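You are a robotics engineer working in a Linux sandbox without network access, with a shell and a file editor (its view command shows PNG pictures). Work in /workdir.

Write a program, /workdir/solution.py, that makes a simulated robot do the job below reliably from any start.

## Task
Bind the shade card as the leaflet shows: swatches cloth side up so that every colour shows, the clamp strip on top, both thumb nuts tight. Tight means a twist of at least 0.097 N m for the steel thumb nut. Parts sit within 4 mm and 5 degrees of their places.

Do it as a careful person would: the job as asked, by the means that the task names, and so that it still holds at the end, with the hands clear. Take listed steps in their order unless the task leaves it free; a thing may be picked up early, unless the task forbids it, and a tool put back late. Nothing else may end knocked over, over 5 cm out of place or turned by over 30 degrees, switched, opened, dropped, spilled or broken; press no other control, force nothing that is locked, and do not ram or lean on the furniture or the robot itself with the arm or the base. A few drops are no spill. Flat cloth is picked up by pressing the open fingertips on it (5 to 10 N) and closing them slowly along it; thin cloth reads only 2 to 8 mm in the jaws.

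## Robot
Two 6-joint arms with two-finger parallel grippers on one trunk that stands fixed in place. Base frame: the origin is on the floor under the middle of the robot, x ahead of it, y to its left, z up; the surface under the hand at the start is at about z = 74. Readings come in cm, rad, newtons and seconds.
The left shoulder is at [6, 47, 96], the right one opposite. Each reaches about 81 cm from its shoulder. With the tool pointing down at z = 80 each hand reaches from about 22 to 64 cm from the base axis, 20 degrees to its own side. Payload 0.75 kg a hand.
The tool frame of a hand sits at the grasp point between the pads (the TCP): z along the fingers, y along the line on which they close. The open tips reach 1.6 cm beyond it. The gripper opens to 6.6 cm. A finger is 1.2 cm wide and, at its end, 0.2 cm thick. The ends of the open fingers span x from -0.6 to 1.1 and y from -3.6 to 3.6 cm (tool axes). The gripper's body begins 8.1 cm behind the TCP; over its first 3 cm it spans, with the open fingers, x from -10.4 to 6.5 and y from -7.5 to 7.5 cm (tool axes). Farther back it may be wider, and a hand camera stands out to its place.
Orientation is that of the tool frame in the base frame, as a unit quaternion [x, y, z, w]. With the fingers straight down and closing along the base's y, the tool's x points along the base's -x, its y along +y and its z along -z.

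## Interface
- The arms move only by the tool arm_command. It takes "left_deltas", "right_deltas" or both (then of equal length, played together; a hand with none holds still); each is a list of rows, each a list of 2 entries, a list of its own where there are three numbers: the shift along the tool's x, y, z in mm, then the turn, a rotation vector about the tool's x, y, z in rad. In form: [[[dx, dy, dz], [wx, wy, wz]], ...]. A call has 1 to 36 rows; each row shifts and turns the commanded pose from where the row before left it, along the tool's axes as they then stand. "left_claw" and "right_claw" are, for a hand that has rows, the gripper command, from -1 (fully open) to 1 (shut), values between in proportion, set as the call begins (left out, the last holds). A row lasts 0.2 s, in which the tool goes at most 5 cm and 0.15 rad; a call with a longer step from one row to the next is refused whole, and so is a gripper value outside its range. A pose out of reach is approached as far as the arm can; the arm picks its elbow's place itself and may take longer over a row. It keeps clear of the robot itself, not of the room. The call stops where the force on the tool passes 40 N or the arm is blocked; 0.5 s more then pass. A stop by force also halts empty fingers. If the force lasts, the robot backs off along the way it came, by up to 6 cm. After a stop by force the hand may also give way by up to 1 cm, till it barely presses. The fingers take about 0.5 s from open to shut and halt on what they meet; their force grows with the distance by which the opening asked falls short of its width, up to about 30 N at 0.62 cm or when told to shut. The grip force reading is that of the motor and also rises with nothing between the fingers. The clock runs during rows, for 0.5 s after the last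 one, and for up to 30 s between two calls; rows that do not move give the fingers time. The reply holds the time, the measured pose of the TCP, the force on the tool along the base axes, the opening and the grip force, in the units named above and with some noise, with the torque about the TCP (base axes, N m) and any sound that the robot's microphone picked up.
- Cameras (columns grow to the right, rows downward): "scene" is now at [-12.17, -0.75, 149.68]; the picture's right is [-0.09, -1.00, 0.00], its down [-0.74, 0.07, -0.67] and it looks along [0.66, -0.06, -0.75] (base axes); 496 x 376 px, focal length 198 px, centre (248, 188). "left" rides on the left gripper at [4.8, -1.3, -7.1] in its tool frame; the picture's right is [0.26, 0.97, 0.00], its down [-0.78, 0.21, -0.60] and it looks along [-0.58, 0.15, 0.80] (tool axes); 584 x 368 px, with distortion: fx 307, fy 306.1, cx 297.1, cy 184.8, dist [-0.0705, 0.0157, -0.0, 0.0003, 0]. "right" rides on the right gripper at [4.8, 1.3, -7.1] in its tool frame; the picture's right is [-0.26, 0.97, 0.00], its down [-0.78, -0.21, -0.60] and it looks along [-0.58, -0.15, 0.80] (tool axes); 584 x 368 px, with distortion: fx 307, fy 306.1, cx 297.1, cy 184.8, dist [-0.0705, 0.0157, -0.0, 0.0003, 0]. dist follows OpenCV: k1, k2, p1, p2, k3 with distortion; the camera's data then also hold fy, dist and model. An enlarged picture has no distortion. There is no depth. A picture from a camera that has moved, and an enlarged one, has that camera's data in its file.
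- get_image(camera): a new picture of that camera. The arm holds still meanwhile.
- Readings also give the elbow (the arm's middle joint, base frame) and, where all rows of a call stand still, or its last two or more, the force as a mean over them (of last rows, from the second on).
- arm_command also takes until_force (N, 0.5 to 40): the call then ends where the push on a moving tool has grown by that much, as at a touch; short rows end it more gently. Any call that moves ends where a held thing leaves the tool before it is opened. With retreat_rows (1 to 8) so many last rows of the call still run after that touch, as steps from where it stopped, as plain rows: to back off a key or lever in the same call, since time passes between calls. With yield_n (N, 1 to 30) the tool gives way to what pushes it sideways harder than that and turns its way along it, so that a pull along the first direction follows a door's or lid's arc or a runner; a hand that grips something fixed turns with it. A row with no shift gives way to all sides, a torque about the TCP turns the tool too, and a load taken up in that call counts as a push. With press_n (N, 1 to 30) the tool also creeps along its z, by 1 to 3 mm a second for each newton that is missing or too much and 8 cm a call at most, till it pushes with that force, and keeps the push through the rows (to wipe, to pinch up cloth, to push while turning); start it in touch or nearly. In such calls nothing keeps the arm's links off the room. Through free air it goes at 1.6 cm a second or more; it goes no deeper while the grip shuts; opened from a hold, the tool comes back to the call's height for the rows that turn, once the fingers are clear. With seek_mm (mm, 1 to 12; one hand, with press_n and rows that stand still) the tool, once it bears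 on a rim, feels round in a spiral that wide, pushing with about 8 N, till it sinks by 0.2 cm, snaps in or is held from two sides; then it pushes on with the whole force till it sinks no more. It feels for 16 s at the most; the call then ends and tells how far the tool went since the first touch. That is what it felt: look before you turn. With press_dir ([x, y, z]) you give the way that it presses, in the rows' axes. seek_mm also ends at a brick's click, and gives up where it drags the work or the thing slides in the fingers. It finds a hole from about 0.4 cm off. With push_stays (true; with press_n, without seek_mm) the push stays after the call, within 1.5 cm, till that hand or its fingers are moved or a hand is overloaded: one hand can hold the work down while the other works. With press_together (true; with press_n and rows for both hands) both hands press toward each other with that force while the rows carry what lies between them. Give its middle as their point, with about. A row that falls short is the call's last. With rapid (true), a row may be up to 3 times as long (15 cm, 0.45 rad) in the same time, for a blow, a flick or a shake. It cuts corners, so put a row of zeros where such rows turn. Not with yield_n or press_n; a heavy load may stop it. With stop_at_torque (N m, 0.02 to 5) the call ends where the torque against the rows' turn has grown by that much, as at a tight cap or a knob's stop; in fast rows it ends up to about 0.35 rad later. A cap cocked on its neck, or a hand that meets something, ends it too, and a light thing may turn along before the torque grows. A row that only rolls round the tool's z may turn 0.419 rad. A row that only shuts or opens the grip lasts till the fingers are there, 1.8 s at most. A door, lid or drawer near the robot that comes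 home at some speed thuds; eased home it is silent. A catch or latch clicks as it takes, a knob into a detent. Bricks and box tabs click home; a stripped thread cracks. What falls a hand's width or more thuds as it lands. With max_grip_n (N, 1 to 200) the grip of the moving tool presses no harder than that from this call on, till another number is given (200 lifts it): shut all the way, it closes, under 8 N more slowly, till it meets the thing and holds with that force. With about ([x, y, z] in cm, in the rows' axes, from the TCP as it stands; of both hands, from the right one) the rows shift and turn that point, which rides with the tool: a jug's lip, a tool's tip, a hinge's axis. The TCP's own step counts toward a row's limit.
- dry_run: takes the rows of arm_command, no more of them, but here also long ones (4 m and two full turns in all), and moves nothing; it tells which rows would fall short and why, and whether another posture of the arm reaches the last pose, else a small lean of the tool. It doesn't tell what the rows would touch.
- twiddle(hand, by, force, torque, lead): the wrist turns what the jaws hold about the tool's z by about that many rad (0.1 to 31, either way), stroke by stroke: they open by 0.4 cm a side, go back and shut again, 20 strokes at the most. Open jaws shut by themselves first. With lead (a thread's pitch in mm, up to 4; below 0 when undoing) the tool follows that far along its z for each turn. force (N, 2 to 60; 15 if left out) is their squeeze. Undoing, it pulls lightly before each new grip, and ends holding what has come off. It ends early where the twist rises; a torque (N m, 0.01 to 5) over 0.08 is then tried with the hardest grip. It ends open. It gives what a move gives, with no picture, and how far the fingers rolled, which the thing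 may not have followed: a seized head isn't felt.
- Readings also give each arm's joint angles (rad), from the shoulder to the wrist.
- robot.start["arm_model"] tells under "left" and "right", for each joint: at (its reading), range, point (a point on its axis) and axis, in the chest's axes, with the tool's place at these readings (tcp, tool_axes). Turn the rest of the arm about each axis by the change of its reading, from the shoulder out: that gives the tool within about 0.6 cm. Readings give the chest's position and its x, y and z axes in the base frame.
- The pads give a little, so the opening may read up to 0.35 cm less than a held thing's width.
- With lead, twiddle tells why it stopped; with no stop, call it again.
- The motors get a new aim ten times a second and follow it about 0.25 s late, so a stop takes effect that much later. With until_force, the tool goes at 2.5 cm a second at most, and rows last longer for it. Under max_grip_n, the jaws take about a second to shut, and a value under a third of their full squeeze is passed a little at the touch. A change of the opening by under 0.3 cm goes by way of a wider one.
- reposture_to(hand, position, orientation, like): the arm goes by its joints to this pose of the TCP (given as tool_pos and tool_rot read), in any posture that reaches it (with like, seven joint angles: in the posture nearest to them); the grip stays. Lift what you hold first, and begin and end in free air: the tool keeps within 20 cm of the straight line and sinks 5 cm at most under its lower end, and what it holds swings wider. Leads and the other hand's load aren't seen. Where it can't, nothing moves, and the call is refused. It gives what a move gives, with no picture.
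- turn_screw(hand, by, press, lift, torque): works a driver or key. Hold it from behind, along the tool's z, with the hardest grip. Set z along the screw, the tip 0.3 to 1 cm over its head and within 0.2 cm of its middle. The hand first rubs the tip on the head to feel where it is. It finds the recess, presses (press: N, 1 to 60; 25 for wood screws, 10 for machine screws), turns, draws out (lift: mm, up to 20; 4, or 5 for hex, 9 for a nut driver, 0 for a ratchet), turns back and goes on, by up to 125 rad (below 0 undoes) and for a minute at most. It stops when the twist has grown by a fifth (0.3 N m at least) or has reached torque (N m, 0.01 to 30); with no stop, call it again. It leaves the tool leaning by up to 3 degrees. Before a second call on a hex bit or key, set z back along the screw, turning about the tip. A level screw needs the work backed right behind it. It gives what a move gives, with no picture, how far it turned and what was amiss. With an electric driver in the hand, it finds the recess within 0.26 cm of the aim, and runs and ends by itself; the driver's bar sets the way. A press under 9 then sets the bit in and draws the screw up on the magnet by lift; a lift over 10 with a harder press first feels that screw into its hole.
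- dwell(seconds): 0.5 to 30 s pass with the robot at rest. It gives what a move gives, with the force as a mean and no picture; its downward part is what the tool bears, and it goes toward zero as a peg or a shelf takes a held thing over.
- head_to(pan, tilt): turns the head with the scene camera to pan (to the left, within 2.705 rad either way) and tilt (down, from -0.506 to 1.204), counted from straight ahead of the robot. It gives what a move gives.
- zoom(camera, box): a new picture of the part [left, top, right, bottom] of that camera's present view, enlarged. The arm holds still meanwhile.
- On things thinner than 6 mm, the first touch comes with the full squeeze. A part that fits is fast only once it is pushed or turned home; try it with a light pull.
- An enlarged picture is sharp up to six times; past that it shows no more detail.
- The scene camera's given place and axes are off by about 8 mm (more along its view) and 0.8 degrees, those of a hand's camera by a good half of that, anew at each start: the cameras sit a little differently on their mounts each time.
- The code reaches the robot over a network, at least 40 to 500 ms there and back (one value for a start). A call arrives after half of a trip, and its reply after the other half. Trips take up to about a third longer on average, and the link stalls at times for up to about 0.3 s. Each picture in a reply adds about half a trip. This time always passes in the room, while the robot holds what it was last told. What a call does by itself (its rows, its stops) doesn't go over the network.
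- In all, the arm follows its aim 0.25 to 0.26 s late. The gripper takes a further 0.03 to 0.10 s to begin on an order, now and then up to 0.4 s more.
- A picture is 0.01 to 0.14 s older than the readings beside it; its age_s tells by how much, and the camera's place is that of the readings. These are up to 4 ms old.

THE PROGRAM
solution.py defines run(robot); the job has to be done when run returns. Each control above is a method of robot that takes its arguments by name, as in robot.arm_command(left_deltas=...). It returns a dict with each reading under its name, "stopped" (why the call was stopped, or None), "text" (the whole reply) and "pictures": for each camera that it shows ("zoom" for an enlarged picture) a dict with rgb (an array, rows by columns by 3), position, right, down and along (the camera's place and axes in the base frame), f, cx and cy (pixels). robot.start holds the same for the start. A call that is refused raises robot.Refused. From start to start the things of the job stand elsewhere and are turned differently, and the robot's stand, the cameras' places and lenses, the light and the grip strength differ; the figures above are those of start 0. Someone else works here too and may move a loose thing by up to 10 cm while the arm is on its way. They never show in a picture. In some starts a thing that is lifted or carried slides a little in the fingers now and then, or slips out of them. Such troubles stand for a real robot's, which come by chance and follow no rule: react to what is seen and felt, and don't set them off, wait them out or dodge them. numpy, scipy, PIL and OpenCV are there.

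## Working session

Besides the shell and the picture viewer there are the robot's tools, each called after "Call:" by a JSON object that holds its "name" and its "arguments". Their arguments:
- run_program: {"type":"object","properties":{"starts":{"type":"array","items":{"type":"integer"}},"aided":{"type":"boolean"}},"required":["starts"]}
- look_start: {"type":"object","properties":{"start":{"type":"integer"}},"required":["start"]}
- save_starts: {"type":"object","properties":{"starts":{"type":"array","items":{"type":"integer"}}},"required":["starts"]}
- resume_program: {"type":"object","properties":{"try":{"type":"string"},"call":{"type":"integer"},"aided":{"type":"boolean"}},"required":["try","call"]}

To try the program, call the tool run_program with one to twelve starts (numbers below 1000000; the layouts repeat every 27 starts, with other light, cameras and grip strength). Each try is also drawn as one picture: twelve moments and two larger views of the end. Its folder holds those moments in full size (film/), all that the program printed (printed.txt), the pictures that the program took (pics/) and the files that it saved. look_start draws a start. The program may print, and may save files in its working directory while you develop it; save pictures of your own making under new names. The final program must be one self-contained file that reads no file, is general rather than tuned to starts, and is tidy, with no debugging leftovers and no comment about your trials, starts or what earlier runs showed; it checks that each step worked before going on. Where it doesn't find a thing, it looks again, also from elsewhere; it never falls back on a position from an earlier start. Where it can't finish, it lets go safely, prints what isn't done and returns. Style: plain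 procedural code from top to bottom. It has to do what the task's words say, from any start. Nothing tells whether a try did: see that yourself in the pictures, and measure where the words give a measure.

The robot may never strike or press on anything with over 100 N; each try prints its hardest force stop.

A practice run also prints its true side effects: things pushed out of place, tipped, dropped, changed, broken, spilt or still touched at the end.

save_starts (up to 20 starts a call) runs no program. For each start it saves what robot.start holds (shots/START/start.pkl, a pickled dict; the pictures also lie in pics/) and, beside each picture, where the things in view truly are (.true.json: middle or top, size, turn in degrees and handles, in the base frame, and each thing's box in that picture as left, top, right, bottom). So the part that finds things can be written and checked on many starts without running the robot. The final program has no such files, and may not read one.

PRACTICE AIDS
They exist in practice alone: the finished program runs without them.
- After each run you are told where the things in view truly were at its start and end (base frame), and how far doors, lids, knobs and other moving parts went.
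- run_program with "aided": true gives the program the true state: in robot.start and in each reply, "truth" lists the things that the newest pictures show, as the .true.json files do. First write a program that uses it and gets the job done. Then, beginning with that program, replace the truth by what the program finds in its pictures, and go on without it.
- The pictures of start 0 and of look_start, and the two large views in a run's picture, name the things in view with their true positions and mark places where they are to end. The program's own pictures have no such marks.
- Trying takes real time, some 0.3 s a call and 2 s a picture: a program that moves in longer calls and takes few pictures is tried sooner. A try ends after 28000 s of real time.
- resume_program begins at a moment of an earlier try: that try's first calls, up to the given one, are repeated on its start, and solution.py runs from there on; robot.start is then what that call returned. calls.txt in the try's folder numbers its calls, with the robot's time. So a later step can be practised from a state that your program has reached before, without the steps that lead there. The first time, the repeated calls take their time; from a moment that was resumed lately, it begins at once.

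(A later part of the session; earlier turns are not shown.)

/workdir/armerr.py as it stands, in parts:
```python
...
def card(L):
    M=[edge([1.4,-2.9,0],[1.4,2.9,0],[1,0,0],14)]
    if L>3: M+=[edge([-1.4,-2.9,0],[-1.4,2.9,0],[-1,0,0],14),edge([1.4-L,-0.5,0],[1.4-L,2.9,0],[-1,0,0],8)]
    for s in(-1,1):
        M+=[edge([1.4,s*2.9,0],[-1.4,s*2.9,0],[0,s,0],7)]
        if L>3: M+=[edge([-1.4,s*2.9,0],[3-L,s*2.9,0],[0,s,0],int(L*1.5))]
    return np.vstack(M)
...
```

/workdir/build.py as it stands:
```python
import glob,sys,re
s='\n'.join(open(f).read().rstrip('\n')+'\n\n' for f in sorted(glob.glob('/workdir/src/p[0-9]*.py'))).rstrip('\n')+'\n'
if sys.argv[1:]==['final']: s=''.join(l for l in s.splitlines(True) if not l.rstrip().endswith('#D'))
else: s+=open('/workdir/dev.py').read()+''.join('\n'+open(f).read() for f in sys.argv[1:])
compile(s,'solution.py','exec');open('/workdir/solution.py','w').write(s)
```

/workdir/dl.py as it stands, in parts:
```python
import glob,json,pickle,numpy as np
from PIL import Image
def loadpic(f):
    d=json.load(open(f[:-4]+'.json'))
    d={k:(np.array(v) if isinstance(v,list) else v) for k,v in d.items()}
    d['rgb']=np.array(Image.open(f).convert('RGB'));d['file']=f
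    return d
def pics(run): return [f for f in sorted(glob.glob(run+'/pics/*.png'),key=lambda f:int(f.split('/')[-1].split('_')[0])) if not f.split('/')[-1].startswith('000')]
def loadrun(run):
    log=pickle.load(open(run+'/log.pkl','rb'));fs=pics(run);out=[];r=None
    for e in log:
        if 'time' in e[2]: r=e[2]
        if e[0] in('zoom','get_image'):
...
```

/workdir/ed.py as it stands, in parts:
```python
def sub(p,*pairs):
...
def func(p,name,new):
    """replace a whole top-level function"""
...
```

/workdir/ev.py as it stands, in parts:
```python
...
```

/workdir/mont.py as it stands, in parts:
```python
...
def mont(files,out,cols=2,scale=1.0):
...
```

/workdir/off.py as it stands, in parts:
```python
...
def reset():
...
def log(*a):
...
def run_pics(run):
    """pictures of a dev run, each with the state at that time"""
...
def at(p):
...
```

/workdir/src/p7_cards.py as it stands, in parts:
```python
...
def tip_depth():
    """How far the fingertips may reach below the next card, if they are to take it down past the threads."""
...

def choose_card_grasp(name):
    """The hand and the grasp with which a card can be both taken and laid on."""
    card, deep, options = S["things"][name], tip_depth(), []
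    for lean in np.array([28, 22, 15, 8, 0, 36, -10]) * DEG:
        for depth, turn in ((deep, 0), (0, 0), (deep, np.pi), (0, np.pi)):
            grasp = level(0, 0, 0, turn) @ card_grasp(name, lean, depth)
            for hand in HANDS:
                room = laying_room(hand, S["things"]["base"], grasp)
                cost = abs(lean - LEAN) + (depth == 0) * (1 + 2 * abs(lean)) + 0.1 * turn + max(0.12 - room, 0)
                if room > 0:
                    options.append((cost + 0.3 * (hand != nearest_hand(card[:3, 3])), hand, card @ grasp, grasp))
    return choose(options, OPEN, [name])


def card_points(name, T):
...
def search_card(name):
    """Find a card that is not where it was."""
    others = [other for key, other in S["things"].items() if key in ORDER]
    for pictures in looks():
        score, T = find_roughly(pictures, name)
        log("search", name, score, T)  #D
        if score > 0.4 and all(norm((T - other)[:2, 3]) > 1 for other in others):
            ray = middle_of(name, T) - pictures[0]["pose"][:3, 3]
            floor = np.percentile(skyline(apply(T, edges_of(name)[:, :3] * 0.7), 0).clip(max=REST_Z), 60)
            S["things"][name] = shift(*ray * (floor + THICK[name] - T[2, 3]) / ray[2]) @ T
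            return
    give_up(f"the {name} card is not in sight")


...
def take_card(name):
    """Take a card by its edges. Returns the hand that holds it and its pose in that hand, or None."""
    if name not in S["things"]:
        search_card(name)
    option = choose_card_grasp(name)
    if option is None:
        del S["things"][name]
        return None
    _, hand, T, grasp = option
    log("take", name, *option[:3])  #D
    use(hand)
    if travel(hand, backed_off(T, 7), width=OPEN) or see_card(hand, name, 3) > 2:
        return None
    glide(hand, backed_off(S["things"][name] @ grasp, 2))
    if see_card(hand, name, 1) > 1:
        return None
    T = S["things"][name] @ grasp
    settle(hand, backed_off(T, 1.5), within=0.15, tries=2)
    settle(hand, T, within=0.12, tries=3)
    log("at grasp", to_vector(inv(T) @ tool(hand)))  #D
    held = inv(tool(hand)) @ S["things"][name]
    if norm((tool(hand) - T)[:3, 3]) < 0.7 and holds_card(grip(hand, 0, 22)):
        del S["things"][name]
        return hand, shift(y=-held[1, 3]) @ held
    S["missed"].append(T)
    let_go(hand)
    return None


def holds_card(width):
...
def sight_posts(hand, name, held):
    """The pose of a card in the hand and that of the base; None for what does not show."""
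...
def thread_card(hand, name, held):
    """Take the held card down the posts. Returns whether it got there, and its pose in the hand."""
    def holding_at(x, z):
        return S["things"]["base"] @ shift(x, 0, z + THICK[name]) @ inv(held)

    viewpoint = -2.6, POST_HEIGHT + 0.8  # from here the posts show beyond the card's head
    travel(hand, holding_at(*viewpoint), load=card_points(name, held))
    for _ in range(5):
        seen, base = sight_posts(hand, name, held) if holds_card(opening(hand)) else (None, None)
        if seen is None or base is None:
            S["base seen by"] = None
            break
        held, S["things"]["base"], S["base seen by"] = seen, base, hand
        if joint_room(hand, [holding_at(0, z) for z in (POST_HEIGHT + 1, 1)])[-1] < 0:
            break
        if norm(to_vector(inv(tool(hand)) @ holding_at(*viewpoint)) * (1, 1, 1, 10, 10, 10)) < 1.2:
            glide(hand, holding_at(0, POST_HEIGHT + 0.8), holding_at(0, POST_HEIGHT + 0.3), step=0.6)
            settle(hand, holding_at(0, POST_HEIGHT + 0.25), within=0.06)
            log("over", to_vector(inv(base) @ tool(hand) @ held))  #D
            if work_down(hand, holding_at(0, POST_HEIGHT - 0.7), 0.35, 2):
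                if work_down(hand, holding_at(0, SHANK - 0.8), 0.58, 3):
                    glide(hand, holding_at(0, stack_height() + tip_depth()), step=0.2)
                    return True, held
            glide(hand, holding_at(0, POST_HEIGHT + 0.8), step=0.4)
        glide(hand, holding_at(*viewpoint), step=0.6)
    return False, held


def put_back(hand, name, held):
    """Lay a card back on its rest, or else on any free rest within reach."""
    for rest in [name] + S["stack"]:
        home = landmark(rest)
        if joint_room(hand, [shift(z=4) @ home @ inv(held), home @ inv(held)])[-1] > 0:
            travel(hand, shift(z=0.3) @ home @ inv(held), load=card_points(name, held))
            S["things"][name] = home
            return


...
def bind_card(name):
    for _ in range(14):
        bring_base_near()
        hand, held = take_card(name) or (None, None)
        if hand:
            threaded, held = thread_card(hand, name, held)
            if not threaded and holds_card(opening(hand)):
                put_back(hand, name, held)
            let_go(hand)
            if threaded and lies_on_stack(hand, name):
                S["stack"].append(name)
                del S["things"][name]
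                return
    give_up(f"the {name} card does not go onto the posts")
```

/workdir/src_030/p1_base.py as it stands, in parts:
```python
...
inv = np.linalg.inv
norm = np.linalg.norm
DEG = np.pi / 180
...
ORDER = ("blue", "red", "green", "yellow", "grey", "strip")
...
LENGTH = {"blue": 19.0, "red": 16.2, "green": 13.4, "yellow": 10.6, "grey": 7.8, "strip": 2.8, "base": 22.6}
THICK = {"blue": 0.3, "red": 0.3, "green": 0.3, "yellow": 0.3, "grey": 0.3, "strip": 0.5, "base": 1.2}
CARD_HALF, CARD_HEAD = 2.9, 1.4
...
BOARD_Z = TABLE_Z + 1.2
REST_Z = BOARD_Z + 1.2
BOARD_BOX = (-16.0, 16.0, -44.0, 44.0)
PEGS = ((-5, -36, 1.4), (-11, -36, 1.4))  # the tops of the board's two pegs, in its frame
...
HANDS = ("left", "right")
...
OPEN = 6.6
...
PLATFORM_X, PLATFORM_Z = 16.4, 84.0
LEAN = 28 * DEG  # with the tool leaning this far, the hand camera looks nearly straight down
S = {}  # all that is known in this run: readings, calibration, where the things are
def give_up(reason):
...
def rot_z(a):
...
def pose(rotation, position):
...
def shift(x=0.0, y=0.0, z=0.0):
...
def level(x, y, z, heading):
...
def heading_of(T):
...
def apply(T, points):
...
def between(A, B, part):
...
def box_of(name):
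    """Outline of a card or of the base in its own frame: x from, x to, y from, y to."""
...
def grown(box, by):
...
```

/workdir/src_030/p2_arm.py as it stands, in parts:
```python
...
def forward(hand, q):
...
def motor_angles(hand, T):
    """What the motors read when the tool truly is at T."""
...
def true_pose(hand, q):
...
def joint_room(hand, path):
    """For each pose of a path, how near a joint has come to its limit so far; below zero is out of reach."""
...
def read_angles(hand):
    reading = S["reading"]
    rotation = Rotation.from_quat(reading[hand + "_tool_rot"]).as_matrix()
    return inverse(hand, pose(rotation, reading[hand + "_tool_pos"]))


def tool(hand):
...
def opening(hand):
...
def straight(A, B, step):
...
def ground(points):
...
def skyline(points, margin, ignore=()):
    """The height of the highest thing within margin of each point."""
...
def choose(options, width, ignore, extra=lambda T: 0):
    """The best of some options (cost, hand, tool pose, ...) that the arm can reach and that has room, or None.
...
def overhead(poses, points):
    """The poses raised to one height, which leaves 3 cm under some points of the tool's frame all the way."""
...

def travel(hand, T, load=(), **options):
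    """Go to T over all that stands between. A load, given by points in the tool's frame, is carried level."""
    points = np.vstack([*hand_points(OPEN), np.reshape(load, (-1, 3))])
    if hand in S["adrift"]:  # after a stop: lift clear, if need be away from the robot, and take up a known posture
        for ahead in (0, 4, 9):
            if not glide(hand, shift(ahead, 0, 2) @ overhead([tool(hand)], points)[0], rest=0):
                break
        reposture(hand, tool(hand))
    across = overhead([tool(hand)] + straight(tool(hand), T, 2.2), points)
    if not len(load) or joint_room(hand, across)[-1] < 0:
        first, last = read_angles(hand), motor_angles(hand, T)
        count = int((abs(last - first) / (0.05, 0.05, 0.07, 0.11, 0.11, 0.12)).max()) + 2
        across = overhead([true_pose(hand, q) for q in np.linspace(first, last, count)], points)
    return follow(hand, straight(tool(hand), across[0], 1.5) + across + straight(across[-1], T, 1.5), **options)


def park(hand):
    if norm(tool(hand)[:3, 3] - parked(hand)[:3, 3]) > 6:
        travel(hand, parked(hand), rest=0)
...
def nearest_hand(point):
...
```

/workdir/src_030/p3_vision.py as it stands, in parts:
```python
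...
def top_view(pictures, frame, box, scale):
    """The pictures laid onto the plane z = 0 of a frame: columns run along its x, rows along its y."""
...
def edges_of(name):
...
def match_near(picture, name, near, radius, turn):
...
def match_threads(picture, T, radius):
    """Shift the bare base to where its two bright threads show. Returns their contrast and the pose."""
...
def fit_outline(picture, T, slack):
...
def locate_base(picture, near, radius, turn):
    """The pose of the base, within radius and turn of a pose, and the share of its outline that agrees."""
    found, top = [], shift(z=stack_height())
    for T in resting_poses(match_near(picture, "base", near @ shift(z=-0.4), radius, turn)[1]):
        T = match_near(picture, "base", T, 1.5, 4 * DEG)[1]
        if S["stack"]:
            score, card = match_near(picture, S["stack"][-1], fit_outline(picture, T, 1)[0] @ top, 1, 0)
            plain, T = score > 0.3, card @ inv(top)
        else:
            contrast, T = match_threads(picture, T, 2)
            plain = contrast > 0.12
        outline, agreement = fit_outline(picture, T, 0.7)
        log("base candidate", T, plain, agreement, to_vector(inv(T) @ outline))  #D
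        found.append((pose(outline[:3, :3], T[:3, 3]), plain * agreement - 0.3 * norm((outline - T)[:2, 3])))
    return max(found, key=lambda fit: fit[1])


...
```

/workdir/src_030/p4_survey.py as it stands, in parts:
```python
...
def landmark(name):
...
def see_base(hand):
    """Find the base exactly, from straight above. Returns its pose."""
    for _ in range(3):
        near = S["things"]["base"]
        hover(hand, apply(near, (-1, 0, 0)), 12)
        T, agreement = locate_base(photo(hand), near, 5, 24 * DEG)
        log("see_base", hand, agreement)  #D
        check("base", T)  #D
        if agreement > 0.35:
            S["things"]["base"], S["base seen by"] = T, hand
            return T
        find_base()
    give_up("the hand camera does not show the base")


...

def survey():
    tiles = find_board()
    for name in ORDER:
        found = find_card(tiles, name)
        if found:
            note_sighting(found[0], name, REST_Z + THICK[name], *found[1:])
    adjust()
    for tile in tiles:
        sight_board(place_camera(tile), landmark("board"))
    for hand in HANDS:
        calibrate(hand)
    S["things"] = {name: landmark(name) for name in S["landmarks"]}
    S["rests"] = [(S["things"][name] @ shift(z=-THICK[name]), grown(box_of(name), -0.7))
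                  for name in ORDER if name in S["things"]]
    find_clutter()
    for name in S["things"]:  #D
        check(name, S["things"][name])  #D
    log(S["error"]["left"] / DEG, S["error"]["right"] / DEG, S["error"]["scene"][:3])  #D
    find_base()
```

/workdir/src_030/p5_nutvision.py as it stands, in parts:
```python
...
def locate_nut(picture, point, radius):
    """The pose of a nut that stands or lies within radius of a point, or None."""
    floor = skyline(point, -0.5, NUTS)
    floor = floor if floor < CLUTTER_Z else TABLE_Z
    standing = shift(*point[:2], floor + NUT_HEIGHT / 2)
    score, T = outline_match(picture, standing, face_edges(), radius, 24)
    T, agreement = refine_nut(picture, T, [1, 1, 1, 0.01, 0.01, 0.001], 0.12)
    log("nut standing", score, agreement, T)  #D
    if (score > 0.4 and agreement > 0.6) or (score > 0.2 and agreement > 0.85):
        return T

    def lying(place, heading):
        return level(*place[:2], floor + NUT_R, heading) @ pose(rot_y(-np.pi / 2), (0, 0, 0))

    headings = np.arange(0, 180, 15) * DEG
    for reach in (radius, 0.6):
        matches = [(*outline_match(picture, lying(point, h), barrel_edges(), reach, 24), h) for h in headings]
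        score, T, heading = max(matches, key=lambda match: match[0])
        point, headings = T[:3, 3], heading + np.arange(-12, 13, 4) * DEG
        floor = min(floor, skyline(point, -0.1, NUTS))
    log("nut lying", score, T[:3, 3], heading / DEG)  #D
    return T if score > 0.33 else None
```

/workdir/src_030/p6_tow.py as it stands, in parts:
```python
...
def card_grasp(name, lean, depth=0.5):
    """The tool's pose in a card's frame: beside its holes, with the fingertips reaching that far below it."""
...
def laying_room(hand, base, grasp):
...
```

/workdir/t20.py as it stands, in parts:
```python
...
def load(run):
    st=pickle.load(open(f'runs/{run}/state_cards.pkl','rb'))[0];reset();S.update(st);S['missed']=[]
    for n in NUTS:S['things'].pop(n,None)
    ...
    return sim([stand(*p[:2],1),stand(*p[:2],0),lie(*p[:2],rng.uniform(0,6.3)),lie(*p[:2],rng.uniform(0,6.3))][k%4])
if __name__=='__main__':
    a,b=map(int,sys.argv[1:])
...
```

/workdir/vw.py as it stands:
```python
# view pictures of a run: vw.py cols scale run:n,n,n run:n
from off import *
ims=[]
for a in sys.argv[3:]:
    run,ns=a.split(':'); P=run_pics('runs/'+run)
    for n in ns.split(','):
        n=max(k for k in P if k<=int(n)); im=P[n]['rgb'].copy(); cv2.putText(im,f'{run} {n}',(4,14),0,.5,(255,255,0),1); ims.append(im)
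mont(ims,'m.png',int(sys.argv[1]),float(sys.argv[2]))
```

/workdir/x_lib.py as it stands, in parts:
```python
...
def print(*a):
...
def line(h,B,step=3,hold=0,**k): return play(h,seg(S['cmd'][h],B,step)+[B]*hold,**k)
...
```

```bash
cd /workdir; python ev.py 030; awk '/take blue/{f=1} f' runs/030_start140/log.txt | cut -c1-130 | head -48; grep -A4 'move nut' runs/030_start169/log.txt | cut -c1-120 | tail -12
```

```text
start140 find_base@33 Lr Lr blu o red STOP@90 stopped in row 22 (left hand): the held thing left th search@100 search@102 search@104 search@106 search@108 search@110 search@112 search@114 search@116 search@118 search@120 search@122 search@124 TRACE@124
start142 find_base@33 Ll Pl blu o r red o gre o yel o gre o str o r mv@192 n n o r SEATED t2 mv@289 n mv@303 n n o SEATED t11 SEATED t3
start149 find_base@33 mv@37 n Ll Ll blu o red o r gre o yel o r gre o r str o r n s12 n o r SEATED t2 n o SEATED t2 SEATED t2
start152 find_base@33 Lr Pr blu o red o gre o yel o r gre o str o str o n o SEATED t5 mv@308 n n o SEATED t7 SEATED t6
start155 find_base@33 Ll Ll blu o r red o gre o yel o r gre o r2 str o mv@203 n n o SEATED t3 mv@301 n n o r3 o r SEATED t13 SEATED t3
start157 find_base@33 Ll Ll Ll blu o red o gre o yel o gre o str o n o SEATED t12 n o SEATED t2 SEATED t2
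start169 find_base@33 Ll Pl blu o red o gre o r yel o gre o str o mv@203 s mv@211 n n o r2 SEATED t3 mv@315 n mv@328 n mv@342 n n o r SEATED t2 SEATED t3
start175 find_base@33 Pr Lr blu o search@79 red red o gre o yel o r gre o str o mv@200 n n o r SEATED t2 s5 mv@324 n n o SEATED t6 SEATED t2
[56 148s] take blue 0.00 right [ 60.42 -22.69  77.41] h-0.3 t152.0
[59 160s] see_card blue 0.96 1 [-0.02  0.    0.01  0.11 -0.77 -0.1 ]
[61 163s] see_card blue 0.99 1 [ 0.05 -0.01 -0.02  0.24  0.04  0.  ]
[64 168s] at grasp [ 0.   -0.   -0.01 -0.06  0.14  0.22]
[68 176s] in hand 1.00 [-0.06  0.01  0.02 -0.26 -3.49 -0.18]
[68 176s] tips [0.73 0.88] [ 0.09 -0.07 -0.09  0.    0.    0.17]
[73 185s] over [ 0.04 -0.02  3.64 -0.03 -0.03 -0.04]
[74 187s] down 0 [-0.01 -0.05 -0.02 -0.03 -0.03 -0.04] 0.35
[75 190s] down 0 [ 0.01 -0.06  0.09 -0.2  -0.06 -0.01] 0.58
[79 196s] tips [0.69 0.64] [-0.06  0.02 -0.1   0.    0.   -0.06]
[80 196s] see_card blue 1.00 1 [ 0.02 -0.05  0.01  0.34 -1.11 -0.02]
[80 196s] laid [ 0.07 -0.07  0.01  0.34 -1.11  0.05]
[80 196s] take red 0.00 left [59.25 16.99 77.41] h-0.5 t152.0
[83 210s] see_card red 1.00 1 [ 0.16  0.21 -0.16 -0.29  0.25  0.19]
[85 212s] see_card red 0.96 1 [ 0.04  0.02 -0.06  0.62 -0.21  0.18]
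[88 217s] at grasp [ 0.07 -0.02 -0.    0.01  0.13  0.07]
[90 224s] STOP arm_command stopped in row 22 (left hand): the held thing left the tool; the commanded pose is now the measured one
[97 240s] base candidate [30.19 -8.61 75.19] h-98.0 t0.0 True 1.00 [ 0.17  0.07 -0.01  0.   -0.02  0.03]
[97 240s] base candidate [30.25 -8.78 75.67] h-98.4 t5.7 True 0.79 [-0.   -0.1  -0.01  0.01 -0.02  0.03]
[97 240s] see_base right 0.95
[97 240s] base [30.19 -8.61 75.19] h-97.9 t0.0 err [ 0.08 -0.06 -0.01  0.   -0.03 -0.94]
[100 245s] search red 0.82 [51.67  8.24 76.4 ] h82.5 t0.0
[102 245s] search red 0.82 [51.67  8.24 76.4 ] h82.5 t0.0
[104 245s] search red 0.81 [51.67  8.24 76.4 ] h82.5 t0.0
[106 245s] search red 0.82 [51.67  8.24 76.4 ] h82.5 t0.0
[108 245s] search red 0.82 [51.67  8.24 76.4 ] h82.5 t0.0
[110 245s] search red 0.82 [51.67  8.24 76.4 ] h82.5 t0.0
[112 245s] search red 0.82 [51.67  8.24 76.4 ] h82.5 t0.0
[114 245s] search red 0.82 [51.67  8.24 76.4 ] h82.5 t0.0
[116 245s] search red 0.82 [51.67  8.24 76.4 ] h82.5 t0.0
[118 245s] search red 0.82 [51.67  8.24 76.4 ] h82.5 t0.0
[120 245s] search red 0.82 [51.67  8.24 76.4 ] h82.5 t0.0
[122 245s] search red 0.82 [51.67  8.24 76.4 ] h82.5 t0.0
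[124 245s] search red 0.82 [51.67  8.24 76.4 ] h82.5 t0.0
[124 245s] Traceback (most recent call last):
  File "solution.py", line 1942, in run
    bind_card(name)
    ~~~~~~~~~^^^^^^
  File "solution.py", line 1550, in bind_card
    give_up(f"the {name} card does not go onto the posts")
    ~~~~~~~^^^^^^^^^^^^^^^^^^^^^^^^^^^^^^^^^^^^^^^^^^^^^^^
  File "solution.py", line 64, in give_up
    raise RuntimeError(reason)
RuntimeError: the red card does not go onto the posts

[124 245s] real 337.59 cpu 11.51
[328 848s] nut standing 0.26 0.23 [ 51.44 -35.97  75.38] h0.0 t0.0
--
[328 848s] move nut right [ 51.73 -35.81  77.02] h75.0 t136.0 [ 50.52 -35.74  76.73] h-16.4 t146.0
[330 855s] nut standing 0.22 0.19 [ 50.72 -38.19  75.46] h0.0 t0.1
[330 855s] nut lying 0.57 [ 51.55 -36.51  75.95] 71.00
[333 861s] at nut [-0.11  0.04 -0.09  0.15 -0.09  0.04]
[342 886s] nut standing 0.97 1.00 [ 51.6  -35.93  75.9 ] h-0.0 t0.0
[342 886s] move nut right [ 51.65 -35.47  77.04] h83.1 t144.0 [43.15 11.61 77.05] h-122.4 t144.0
[345 902s] nut standing 0.98 1.00 [ 51.55 -36.    75.93] h0.0 t0.3
[348 908s] at nut [-0.06 -0.07  0.03 -0.01  0.2   0.18]
[357 937s] nut standing 0.96 0.98 [42.91 11.71 75.65] h-0.0 t0.1
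[359 944s] nut standing 0.87 0.98 [42.92 11.71 75.68] h0.0 t0.2
```

```bash
cd /workdir && cat > e.py <<'E'
from ed import *
sub('p2',('''def travel(hand, T, load=(), **options):''','''def long_way_round(hand, A, B, way):
    """Poses from A to B with one more turn about the vertical, made where the arm can lean the tool to all sides."""
    poses = []
    for part in np.linspace(0, 1, 54):
        T = between(A, B, part)
        out = (T[:3, 3] - S["shoulder"][hand]) * (1, 1, 0)
        nearer = out * (46 / norm(out) - 1) * np.sin(np.pi * part) ** 0.9
        poses.append(pose(rot_z(way * 2 * np.pi * part) @ T[:3, :3], T[:3, 3] + nearer))
    return poses


def travel(hand, T, load=(), **options):'''),
('''    across = overhead([tool(hand)] + straight(tool(hand), T, 2.2), points)
    if not len(load) or joint_room(hand, across)[-1] < 0:
        first, last = read_angles(hand), motor_angles(hand, T)
        count = int((abs(last - first) / (0.05, 0.05, 0.07, 0.11, 0.11, 0.12)).max()) + 2
        across = overhead([true_pose(hand, q) for q in np.linspace(first, last, count)], points)
''','''    first, last = read_angles(hand), motor_angles(hand, T)
    count = int((abs(last - first) / (0.05, 0.05, 0.07, 0.11, 0.11, 0.12)).max()) + 2
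    ways = [[tool(hand)] + straight(tool(hand), T, 2.2)] + [long_way_round(hand, tool(hand), T, way) for way in (-1, 1)]
    for poses in ways * bool(len(load)) + [[true_pose(hand, q) for q in np.linspace(first, last, count)]]:
        across = overhead(poses, points)
        if joint_room(hand, across)[-1] > 0:
            break
'''))
func('p7','choose_card_grasp','''
def choose_card_grasp(name, card):
    """The option (cost, hand, tool pose, grasp) with which a card can be both taken and laid on, or None."""
    deep, options = tip_depth(), []
    for lean in np.array([28, 22, 15, 8, 0, 36, -10]) * DEG:
        for depth, turn in ((deep, 0), (0, 0), (deep, np.pi), (0, np.pi)):
            grasp = level(0, 0, 0, turn) @ card_grasp(name, lean, depth)
            for hand in HANDS:
                room = laying_room(hand, S["things"]["base"], grasp)
                cost = abs(lean - LEAN) + (depth == 0) * (1 + 2 * abs(lean)) + 0.1 * turn + max(0.12 - room, 0)
                if room > 0:
                    options.append((cost + 0.3 * (hand != nearest_hand(card[:3, 3])), hand, card @ grasp, grasp))
    return choose(options, OPEN, [name])


def choose_makeshift_grasp(name, card):
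    """An option that takes a card anywhere along its edges, only to put it down in a better place; or None."""
    options = []
    for along in np.arange(0, LENGTH[name] - 2, 2):
        for lean in np.array([0, 12, -12, 24, -24, 34, -34, -44]) * DEG:
            for depth, turn in ((0.4, 0), (0, 0), (0.4, np.pi), (0, np.pi)):
                grasp = level(-along, 0, 0, turn) @ card_grasp(name, lean, depth)
                options += [(3 + abs(lean - 0.2) - depth + 0.05 * along, hand, card @ grasp, grasp) for hand in HANDS]
    return choose(options, OPEN, [name])
''')
sub('p7',('''    """Take a card by its edges. Returns the hand that holds it and its pose in that hand, or None."""''',
'''    """Take a card by its edges. Returns the hand, the card's pose in it and whether it can be laid on so; or None."""'''),
('''    option = choose_card_grasp(name)
    if option is None:''','''    options = [chooser(name, S["things"][name]) for chooser in (choose_card_grasp, choose_makeshift_grasp)]
    option = min(filter(None, options), key=lambda option: option[0], default=None)
    if option is None:'''),
('return hand, shift(y=-held[1, 3]) @ held','return hand, shift(y=-held[1, 3]) @ held, option is options[0]'),
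('''        hand, held = take_card(name) or (None, None)
        if hand:
            threaded, held = thread_card(hand, name, held)
            if not threaded and holds_card(opening(hand)):
                put_back(hand, name, held)
''','''        hand, held, ready = take_card(name) or (None, None, False)
        if hand:
            threaded, held = thread_card(hand, name, held) if ready else (False, held)
            if not threaded and holds_card(opening(hand)):
                put_card_down(hand, name, held)
'''))
func('p7','put_back','''
def card_places(name):
    """Poses in which a card can be put down: on a free rest, or on a bare level place."""
    places = [landmark(rest) @ shift(z=THICK[name] - THICK[rest]) for rest in [name] if rest in S["landmarks"]]
    for x, y, heading in np.mgrid[28:53:4, -32:33:4, 0:360:30].reshape(3, -1).T:
        height = ground(np.array([x, y, 0])) + THICK[name]
        T = level(x, y, height, heading * DEG) @ shift(LENGTH[name] / 2 - CARD_HEAD)
        outline = apply(T, edges_of(name)[::2, :3])
        bare = all(abs(skyline(outline, margin) + THICK[name] - height).max() < 0.1 for margin in (2, -1))
        places += [T] * bool(bare and outline[:, 0].min() > PLATFORM_X + 6)
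    return places


def put_card_down(hand, name, held):
    """Put the held card down where it can be taken well."""
    def onward(T):
        option = choose_card_grasp(name, T @ held)
        return max(option[0] - 1.7, 0) if option else 5

    option = choose([(0.02 * norm((T - tool(hand))[:3, 3]) + (T[2, 3] < REST_Z), hand, shift(z=0.3) @ T @ inv(held), T)
                     for T in card_places(name)], OPEN, [name], onward)
    if option is None:
        give_up(f"there is no place to put the {name} card down")
    log("put down", name, *option)  #D
    travel(hand, option[2], load=card_points(name, held))
    S["things"][name] = option[3]
''')
sub('p7',('''[landmark(rest) @ shift(z=THICK[name] - THICK[rest]) for rest in [name] if rest in S["landmarks"]]''','''[landmark(name)] if name in S["landmarks"] else []'''),('on a free rest, or on a bare level','on its rest, or on a bare level'))
E
python e.py; cat > t22.py <<'E'
from off import *
import off,multiprocessing as mp
PATH=[]
def fake(hand,path,**k):PATH[:]=path
off.follow=fake
def put(hand,T):
    F=forward(hand,motor_angles(hand,T));S['reading']=dict(S['reading'],**{hand+'_tool_pos':F[:3,3],hand+'_tool_rot':Rotation.from_matrix(F[:3,:3]).as_quat()})
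def one(a):
    run,k=a;reset();S.update(pickle.load(open(f'{run}/state_cards.pkl','rb'))[0]);S['missed']=[];S['adrift']=set();o=[];rng=np.random.default_rng(int(run[-3:]))
    for i,name in enumerate(ORDER):
        S['stack']=list(ORDER[:i])
        for n in ORDER:
            if n in S['stack']:S['things'].pop(n,None)
            else:S['things'][n]=landmark(n)
        c,hand,T,g=choose_card_grasp(name,landmark(name));put(hand,T);del S['things'][name]
        travel(hand,S['things']['base']@shift(-2.6,0,4.2)@g,load=card_points(name,inv(g)))
        C=[P@inv(g) for P in PATH];q=np.array([motor_angles(hand,P) for P in PATH])
        if not k:o.append(f'{hand[0]}{len(PATH)} t{max(map(tilt_of,C))/DEG:.0f} z{max(P[2,3] for P in C):.0f} dq{abs(np.diff(q,axis=0)).max():.2f}');continue
        D=C[rng.integers(len(C))];D=level(*D[:2,3]+rng.normal(0,3,2),0,heading_of(D)+rng.normal()*.4)
        D[2,3]=skyline(apply(D,edges_of(name)[:,:3]),0,['base']).max()+THICK[name];S['things'][name]=D;t=time.process_time()
        a,b=choose_card_grasp(name,D),choose_makeshift_grasp(name,D)
        if a and (not b or a[0]<b[0]):o.append(f'd{a[0]:.1f}')
        elif b:
            put(b[1],b[2]);del S['things'][name]
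            try:put_card_down(b[1],name,inv(b[3]));a=choose_card_grasp(name,S['things'][name]);o.append(f'm{b[0]:.1f}>{S["things"][name][:3,3].round()}{a and round(a[0],1)} t{time.process_time()-t:.0f}')
            except RuntimeError:o.append('NOPLACE')
        else:o.append(f'NONE{D[:3,3]}h{heading_of(D)/DEG:.0f}')
    return run[-3:]+' '+' | '.join(o)
if __name__=='__main__':
    with mp.Pool() as p:
        for r in p.imap(one,[(run,int(sys.argv[1])) for run in sorted(glob.glob('runs/029_*'))]):print(r)
E
time python t22.py 0; time python t22.py 1
```

```text
137 r60 t0 z82 dq0.16 | l22 t0 z82 dq0.20 | l25 t0 z82 dq0.29 | r60 t0 z82 dq0.14 | l22 t0 z82 dq0.24 | r60 t0 z82 dq0.20
138 r60 t0 z82 dq0.16 | l22 t0 z82 dq0.21 | l26 t0 z82 dq0.29 | r60 t0 z82 dq0.13 | l22 t0 z82 dq0.25 | r60 t0 z82 dq0.20
140 r23 t0 z82 dq0.21 | l60 t0 z82 dq0.15 | l60 t0 z82 dq0.23 | r22 t0 z82 dq0.17 | l60 t0 z82 dq0.16 | r25 t0 z82 dq0.26
141 r60 t0 z82 dq0.16 | l21 t0 z82 dq0.21 | l25 t0 z82 dq0.26 | r60 t0 z82 dq0.15 | l21 t0 z82 dq0.24 | r60 t0 z82 dq0.19
142 r60 t0 z82 dq0.17 | l21 t0 z82 dq0.19 | l24 t0 z82 dq0.29 | r60 t0 z82 dq0.15 | l21 t0 z82 dq0.21 | r60 t0 z82 dq0.21
144 r25 t0 z82 dq0.22 | l60 t0 z82 dq0.14 | l60 t0 z82 dq0.20 | r23 t0 z82 dq0.19 | l60 t0 z82 dq0.14 | r26 t0 z82 dq0.29
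147 r23 t0 z82 dq0.20 | l60 t0 z82 dq0.16 | l60 t0 z82 dq0.25 | r22 t0 z82 dq0.16 | l60 t0 z82 dq0.18 | r24 t0 z82 dq0.25
148 r60 t0 z82 dq0.15 | l23 t0 z82 dq0.21 | l29 t0 z82 dq0.22 | r60 t0 z82 dq0.12 | l24 t0 z82 dq0.24 | r60 t0 z82 dq0.18
153 r26 t0 z82 dq0.19 | l60 t0 z82 dq0.14 | l60 t0 z82 dq0.19 | r23 t0 z82 dq0.18 | l60 t0 z82 dq0.14 | r28 t0 z82 dq0.22
154 r23 t0 z82 dq0.20 | l60 t0 z82 dq0.16 | l60 t0 z82 dq0.25 | r22 t0 z82 dq0.17 | l60 t0 z82 dq0.18 | r24 t0 z82 dq0.25
158 r60 t0 z82 dq0.16 | l22 t0 z82 dq0.20 | l25 t0 z82 dq0.30 | r60 t0 z82 dq0.13 | l22 t0 z82 dq0.25 | r60 t0 z82 dq0.20
161 r22 t0 z82 dq0.19 | l60 t0 z82 dq0.16 | l60 t0 z82 dq0.27 | r21 t0 z82 dq0.16 | l60 t0 z82 dq0.20 | r23 t0 z82 dq0.23
137 d0.0 | d1.5 | d1.5 | d1.2 | NONE[23.27  5.61 74.3 ]h102 | d0.1
138 d0.0 | d1.5 | d2.2 | d1.5 | d1.5 | d0.1
140 d1.5 | d0.4 | d1.5 | d0.1 | d0.0 | d0.0
141 d1.8 | d2.8 | d1.5 | m3.3>[40.  0. 76.]1.5 t1 | d1.5 | m4.0>[ 56. -29.  77.]0.0 t1
142 d0.8 | d1.0 | d0.0 | d1.8 | d0.4 | d0.3
144 d1.5 | d1.8 | d1.5 | d2.3 | d1.5 | d0.2
147 d0.1 | d1.5 | d1.8 | d0.3 | d1.6 | d0.4
148 d0.1 | d1.5 | d0.5 | d2.4 | d1.5 | d0.0
153 d1.5 | m3.1>[61. 12. 77.]0.0 t1 | d1.5 | d1.5 | d0.0 | d1.5
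154 d1.5 | d1.7 | d1.7 | m3.2>[ 28. -20.  74.]1.5 t1 | d1.7 | d0.1
158 d0.4 | d1.8 | d1.5 | d1.9 | d1.5 | d0.1
161 d1.5 | d1.7 | d0.0 | d0.4 | d1.7 | d0.0
real	0m1.771s
user	0m2.876s
sys	0m0.189s

real	0m7.017s
user	0m13.618s
sys	0m0.104s
```

```bash
cd /workdir && cat > e.py <<'E'
from ed import *
sub('p7',('''        seen, base = sight_posts(hand, name, held) if holds_card(opening(hand)) else (None, None)
        if seen is None or base is None:
''','''        if not holds_card(opening(hand)):
            break
        seen, base = sight_posts(hand, name, held)
        if seen is None or base is None:
'''))
sub('p3',('''        if S["stack"]:
            score, card = match_near(picture, S["stack"][-1], fit_outline(picture, T, 1)[0] @ top, 1, 0)
            plain, T = score > 0.3, card @ inv(top)
        else:
            contrast, T = match_threads(picture, T, 2)
            plain = contrast > 0.12
        outline, agreement = fit_outline(picture, T, 0.7)
''','''        rough = fit_outline(picture, T, 1)[0]
        if S["stack"]:
            score, T = match_near(picture, S["stack"][-1], rough @ top, 1, 0)
            plain = score > 0.3
        else:
            contrast, T = match_threads(picture, T, 2)
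            plain = contrast > 0.12
        T = T @ inv(top) if plain else rough
        outline, agreement = fit_outline(picture, T, 0.7)
        agreement *= 1 if plain else 0.33  # something may be lying on it
'''),('plain * agreement - 0.3','agreement - 0.3'))
sub('p4',('''    for _ in range(3):
        near = S["things"]["base"]''','''    for needed in (0.35, 0.35, 0.15):
        near = S["things"]["base"]'''),('agreement > 0.35','agreement > needed'))
E
python e.py; python t21.py | awk '{printf "%s>%s ",$4,$5}'; echo; awk '/MARK cards/{f=1} /tips/{f=0} f' runs/030_start149/log.txt | cut -c1-110;  awk '/take strip/{f=1} /MARK cards/{f=0} f' runs/030_start152/log.txt | cut -c1-120 | sed -n 5,17p; awk '/^\[301 /{f=1} /nut second nut/{f=0} f' runs/030_start155/log.txt | grep -A16 -m1 tips | cut -c1-130
```

```text
0.68>0.87 0.54>0.52 0.47>0.47 0.53>0.55 0.86>0.9 0.85>0.88 0.48>0.48 -0.10>0.3 0.63>0.63 0.91>0.91 0.90>0.89 0.92>0.9 0.89>0.89 0.88>0.89 0.92>0.91 0.67>0.94 0.63>0.63 0.63>0.63 0.54>0.5 0.53>0.48 0.52>0.47 -0.14>0.93 0.49>0.5 0.50>0.48 
[216 570s] MARK cards
[218 578s] nut standing 0.97 1.00 [ 58.98 -28.07  75.75] h-0.0 t0.1
[220 584s] nut standing 0.96 0.97 [ 58.93 -28.04  75.81] h-0.0 t0.1
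[223 590s] at nut [ 0.04 -0.05 -0.1  -0.02  0.16  0.12]
[228 602s] nut standing 0.02 0.09 [ 58.66 -30.47  76.18] h-0.0 t0.0
[228 602s] nut lying 0.05 [ 58.58 -30.47  75.95] 90.00
[230 606s] spot 0.64 [ 53.07 -28.    76.2 ]
[230 606s] spot 0.34 [ 60.79 -44.57  75.  ]
[232 610s] nut standing 0.14 0.19 [ 62.47 -42.55  75.1 ] h-0.0 t0.0
[232 610s] nut lying 0.19 [ 58.65 -45.79  74.75] 75.00
[232 610s] spot 0.31 [36.15  2.97 75.  ]
[235 622s] nut standing 0.12 0.16 [36.27  3.44 75.82] h0.0 t0.0
[235 622s] nut lying 0.29 [36.55  4.87 75.83] 165.00
[235 622s] spot 0.29 [36.15  4.54 75.  ]
[237 625s] nut standing 0.11 0.11 [37.95  6.5  75.81] h0.0 t0.0
[237 625s] nut lying 0.30 [36.88  6.4  75.83] 165.00
[240 631s] spot 0.86 [ 53.73 -28.33  76.2 ]
[240 631s] spot 0.46 [29.74 10.17 75.  ]
[242 637s] nut standing 0.33 0.28 [32.14  9.52 75.26] h0.0 t0.0
[242 637s] nut lying 0.20 [31.06  8.11 75.83] 75.00
[242 637s] spot 0.42 [ 72.43 -17.1   75.  ]
[246 652s] nut standing 0.16 0.27 [ 73.07 -17.37  73.02] h0.0 t0.1
[246 652s] nut lying 0.18 [ 73.37 -16.25  74.75] 0.00
[246 652s] spot 0.35 [72.43 -3.72 75.  ]
[248 656s] nut standing 0.08 0.22 [72.52 -2.19 74.12] h0.0 t0.0
[248 656s] nut lying 0.05 [73.16 -2.7  74.75] 7.00
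[250 662s] spot 0.67 [ 53.23 -28.    76.2 ]
[250 662s] spot 0.32 [ 58.39 -44.67  75.  ]
[252 666s] nut standing 0.17 0.20 [ 59.17 -45.49  75.77] h-0.0 t0.0
[252 666s] nut lying 0.19 [ 59.17 -45.43  74.75] 75.00
[252 666s] spot 0.31 [ 60.14 -44.49  75.  ]
[252 666s] spot 0.13 [ 56.73 -20.33  76.2 ]
[254 672s] nut standing 0.97 1.00 [ 56.87 -20.75  75.73] h-0.0 t0.1
[256 680s] nut standing 0.53 0.97 [ 56.81 -20.78  75.76] h-0.0 t0.2
[260 687s] at nut [ 0.    0.01 -0.15  0.16  0.08  0.06]
[187 434s] in hand 0.90 [-0.06  0.01 -0.73 -0.19 -5.97 -0.06]
[187 434s] tips [0.79 0.82] [ 0.28 -0.05 -0.1   0.    0.   -0.49]
[190 437s] in hand 0.90 [ 0.01 -0.02  0.09 -0.18 -1.35 -0.01]
[190 437s] tips [0.63 0.84] [ 0.04  0.02  0.    0.    0.   -0.24]
[194 444s] over [ 0.   -0.01  3.89  0.08 -0.14 -0.09]
[195 447s] down 0 [ 0.01  0.01  0.16 -0.09  0.02  0.01] 0.35
[196 450s] down 0 [ 0.1  -0.11  0.04 -0.07 -0.16 -0.04] 0.58
[200 455s] tips [0.64 0.71] [-0.05 -0.03  0.05  0.    0.    0.25]
[201 455s] see_card strip 0.98 1 [-0.02  0.06  0.41 -0.97  0.72  0.53]
[201 455s] laid [ 0.03  0.09  0.41 -0.97  0.72  0.29]
[201 455s] take strip 0.41 right [31.42 -7.36 78.51] h-90.9 t152.7
[203 458s] see_card strip 1.00 1 [-0.02 -0.01 -0.02 -0.17 -0.25 -0.31]
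[205 461s] see_card strip 1.00 1 [ 0.01  0.04  0.02 -0.35 -0.27  0.  ]
[325 793s] tips [0.49 0.66] [ 0.37 -0.41 -0.01  0.    0.   -1.93]
[325 793s] gripped nut 0.86 [0.01 0.06 0.05] 1.47 [(78.0, -56.0, 0), (80.0, -69.0, 0)]
[327 797s] over [ 0.04  0.   -0.27 -0.01  0.03 -0.07]
[328 800s] down 0 [-0.13 -0.13  0.71 -0.36  0.44  0.05] 0.50
[329 807s] rubbed 0 [-0.23 -0.28  0.72 -0.7   0.75 -0.12] 0.50
[332 812s] down 1 [-0.04 -0.08  0.69 -0.43  0.36 -0.12] 0.50
[333 820s] rubbed 1 [-0.17 -0.2   0.7  -0.78  0.66 -0.04] 0.50
[336 825s] down 2 [ 0.   -0.01  0.67 -0.43  0.36 -0.03] 0.50
[337 833s] rubbed 2 [-0.14 -0.23  0.67 -0.6   0.35  0.05] 0.50
[341 839s] tips [0.48 0.76] [-0.02 -0.05  0.05  0.    0.   -0.45]
[341 839s] gripped nut 0.80 [0.02 0.1  0.12] 1.44 [(78.0, -56.0, 0), (80.0, -72.0, 1)]
[346 847s] over [ 0.08 -0.04 -0.17  0.24  0.26 -0.07]
[347 849s] down 0 [-0.13 -0.17  0.7  -0.28  0.36 -0.02] 0.50
[348 857s] rubbed 0 [-0.26 -0.29  0.67 -0.71  0.74 -0.12] 0.50
[351 862s] down 1 [-0.13  0.09  0.32 -0.45  0.53  0.12] 0.50
[352 862s] gripped nut 0.69 [-0.08  0.25  0.56] 0.35 [(78.0, -56.0, 0), (78.7, -72.0, 4)]
[355 866s] gripped nut 0.98 [-0.09  0.07  0.15] 0.13 [(78.5, -72.0, 0)]
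```

```bash
cd /workdir && python vw.py 2 1 030_start149:230,250; cat runs/02[689]_*/log.txt runs/030_*/log.txt | grep -A1 'nut lying' | awk '/nut lying/{s=$5;next} /move nut/{print "visit",s} /at nut/{print "pick",s} /spot/{print "false",s}' | sort | awk '{a[$1]=a[$1]" "$2} END{for(k in a)print k,a[k]}'
```

```text
visit  0.58 0.59 0.59 0.59 0.60 0.60 0.61 0.61 0.61 0.61 0.62 0.62 0.62 0.62 0.62 0.62 0.62 0.63 0.63 0.63 0.63 0.64 0.64 0.64 0.64 0.64 0.65 0.65 0.68 0.68 0.69 0.69 0.70 0.71 0.71 0.72 0.75 0.75 0.75 0.76
pick  0.39 0.41 0.42 0.43 0.46 0.46 0.47 0.49 0.49 0.49 0.50 0.51 0.55 0.57 0.57 0.59 0.63 0.64 0.64 0.69 0.71 0.73 0.74 0.74 0.74 0.75 0.75 0.76 0.76 0.76 0.77 0.77 0.77 0.78 0.78 0.79
false  0.01 0.01 0.02 0.02 0.02 0.02 0.02 0.02 0.03 0.04 0.04 0.05 0.05 0.05 0.06 0.06 0.18 0.19 0.19 0.20 0.29 0.30
```

View /workdir/m.png

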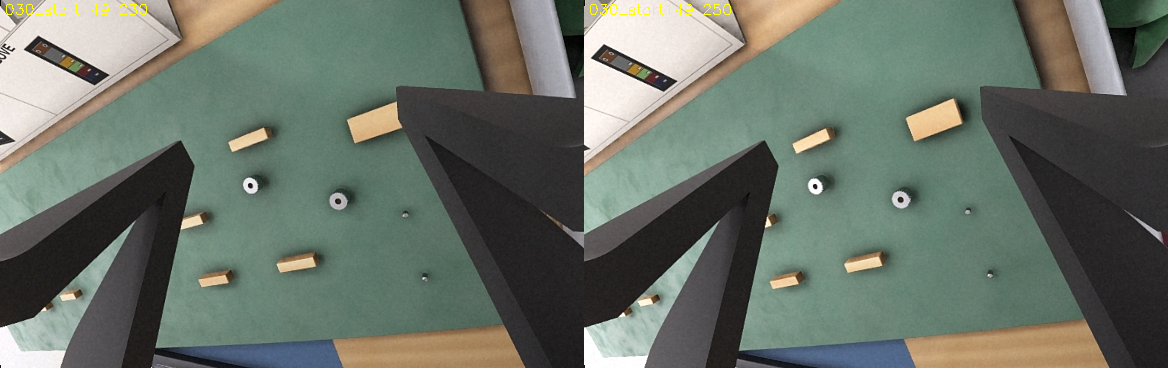

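```bash
cd /workdir && cat > t23.py <<'E'
from off import *
P=run_pics('runs/030_start149');ps=[at(P[n]) for n in (250,239,240)];ims=[]
for name in ORDER:
    st=pickle.load(open('runs/030_start149/state_cal.pkl','rb'))[0]
    v=top_view(ps if name in('blue','strip') else ps[1:],st['things'][name]@shift(z=-THICK[name]),(-19,3,-3,3),24);im=v['rgb'].clip(0,255).astype(np.uint8)
    for x in range(-19,3):cv2.line(im,((x+19)*24,0),((x+19)*24,144 if x%5==0 else 14),(255,0,0) if x==0 else (0,0,0),1)
    cv2.line(im,(int((19+1.4-LENGTH[name])*24),0),(int((19+1.4-LENGTH[name])*24),144),(0,0,255),1)
    ims.append(im)
mont(ims,'m.png',2,1)
E
python t23.py
```

```text
(no output)
```

View /workdir/m.png

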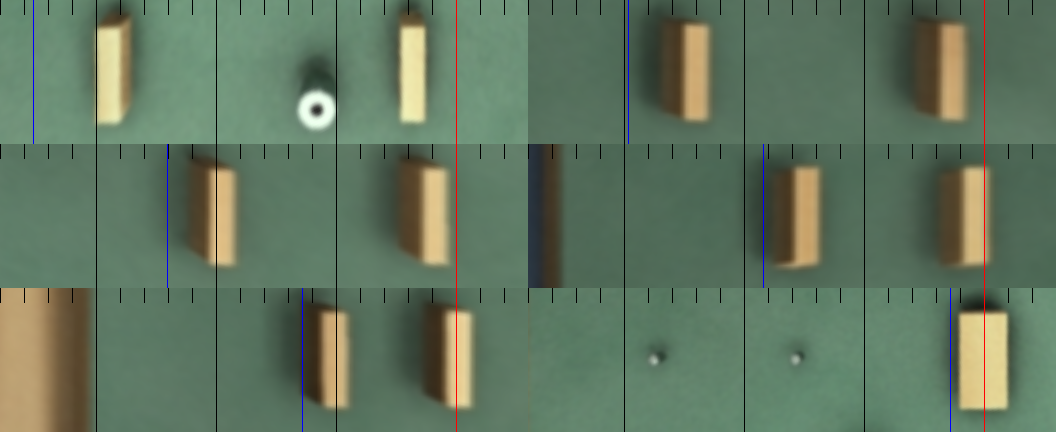

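```bash
cd /workdir && cat > e.py <<'E'
from ed import *
sub('p4',('''    S["rests"] = [(S["things"][name] @ shift(z=-THICK[name]), grown(box_of(name), -0.7))
                  for name in ORDER if name in S["things"]]
''','''    S["rests"] = [rest for name in ORDER if name in S["things"] for rest in rests_of(name)]
'''),('''def survey():''','''def rests_of(name):
    """The wooden blocks on which a card lies at first."""
    apart = 0.5 if name == "strip" else LENGTH[name] / 3
    return [(landmark(name) @ shift(CARD_HEAD - LENGTH[name] / 2 + x, 0, -THICK[name]), REST_BOX)
            for x in (-apart, apart)]


def survey():'''))
sub('p1',('REST_Z = BOARD_Z + 1.2\n','REST_Z, REST_BOX = BOARD_Z + 1.2, (-0.6, 0.6, -2.1, 2.1)\n'))
sub('p7',('* 0.7), 0).clip(max=REST_Z), 60)','* 0.8), 0.7).clip(max=REST_Z), 88)'))
sub('p5',('score > 0.33 else','score > 0.18 + 0.1 * radius else'))
E
python e.py; python build.py final && python names.py; python build.py; rm -rf src_031; cp -r src src_031; for d in runs/02[689]_* runs/030_*; do n=$(grep -c 'held thing left' $d/log.txt); [ $n -gt 0 ] && echo -n "$d:$n "; done
```

```text
unused {'run'}
long []
runs/028_start112:2 runs/029_start137:1 runs/029_start140:2 runs/030_start140:1 
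```

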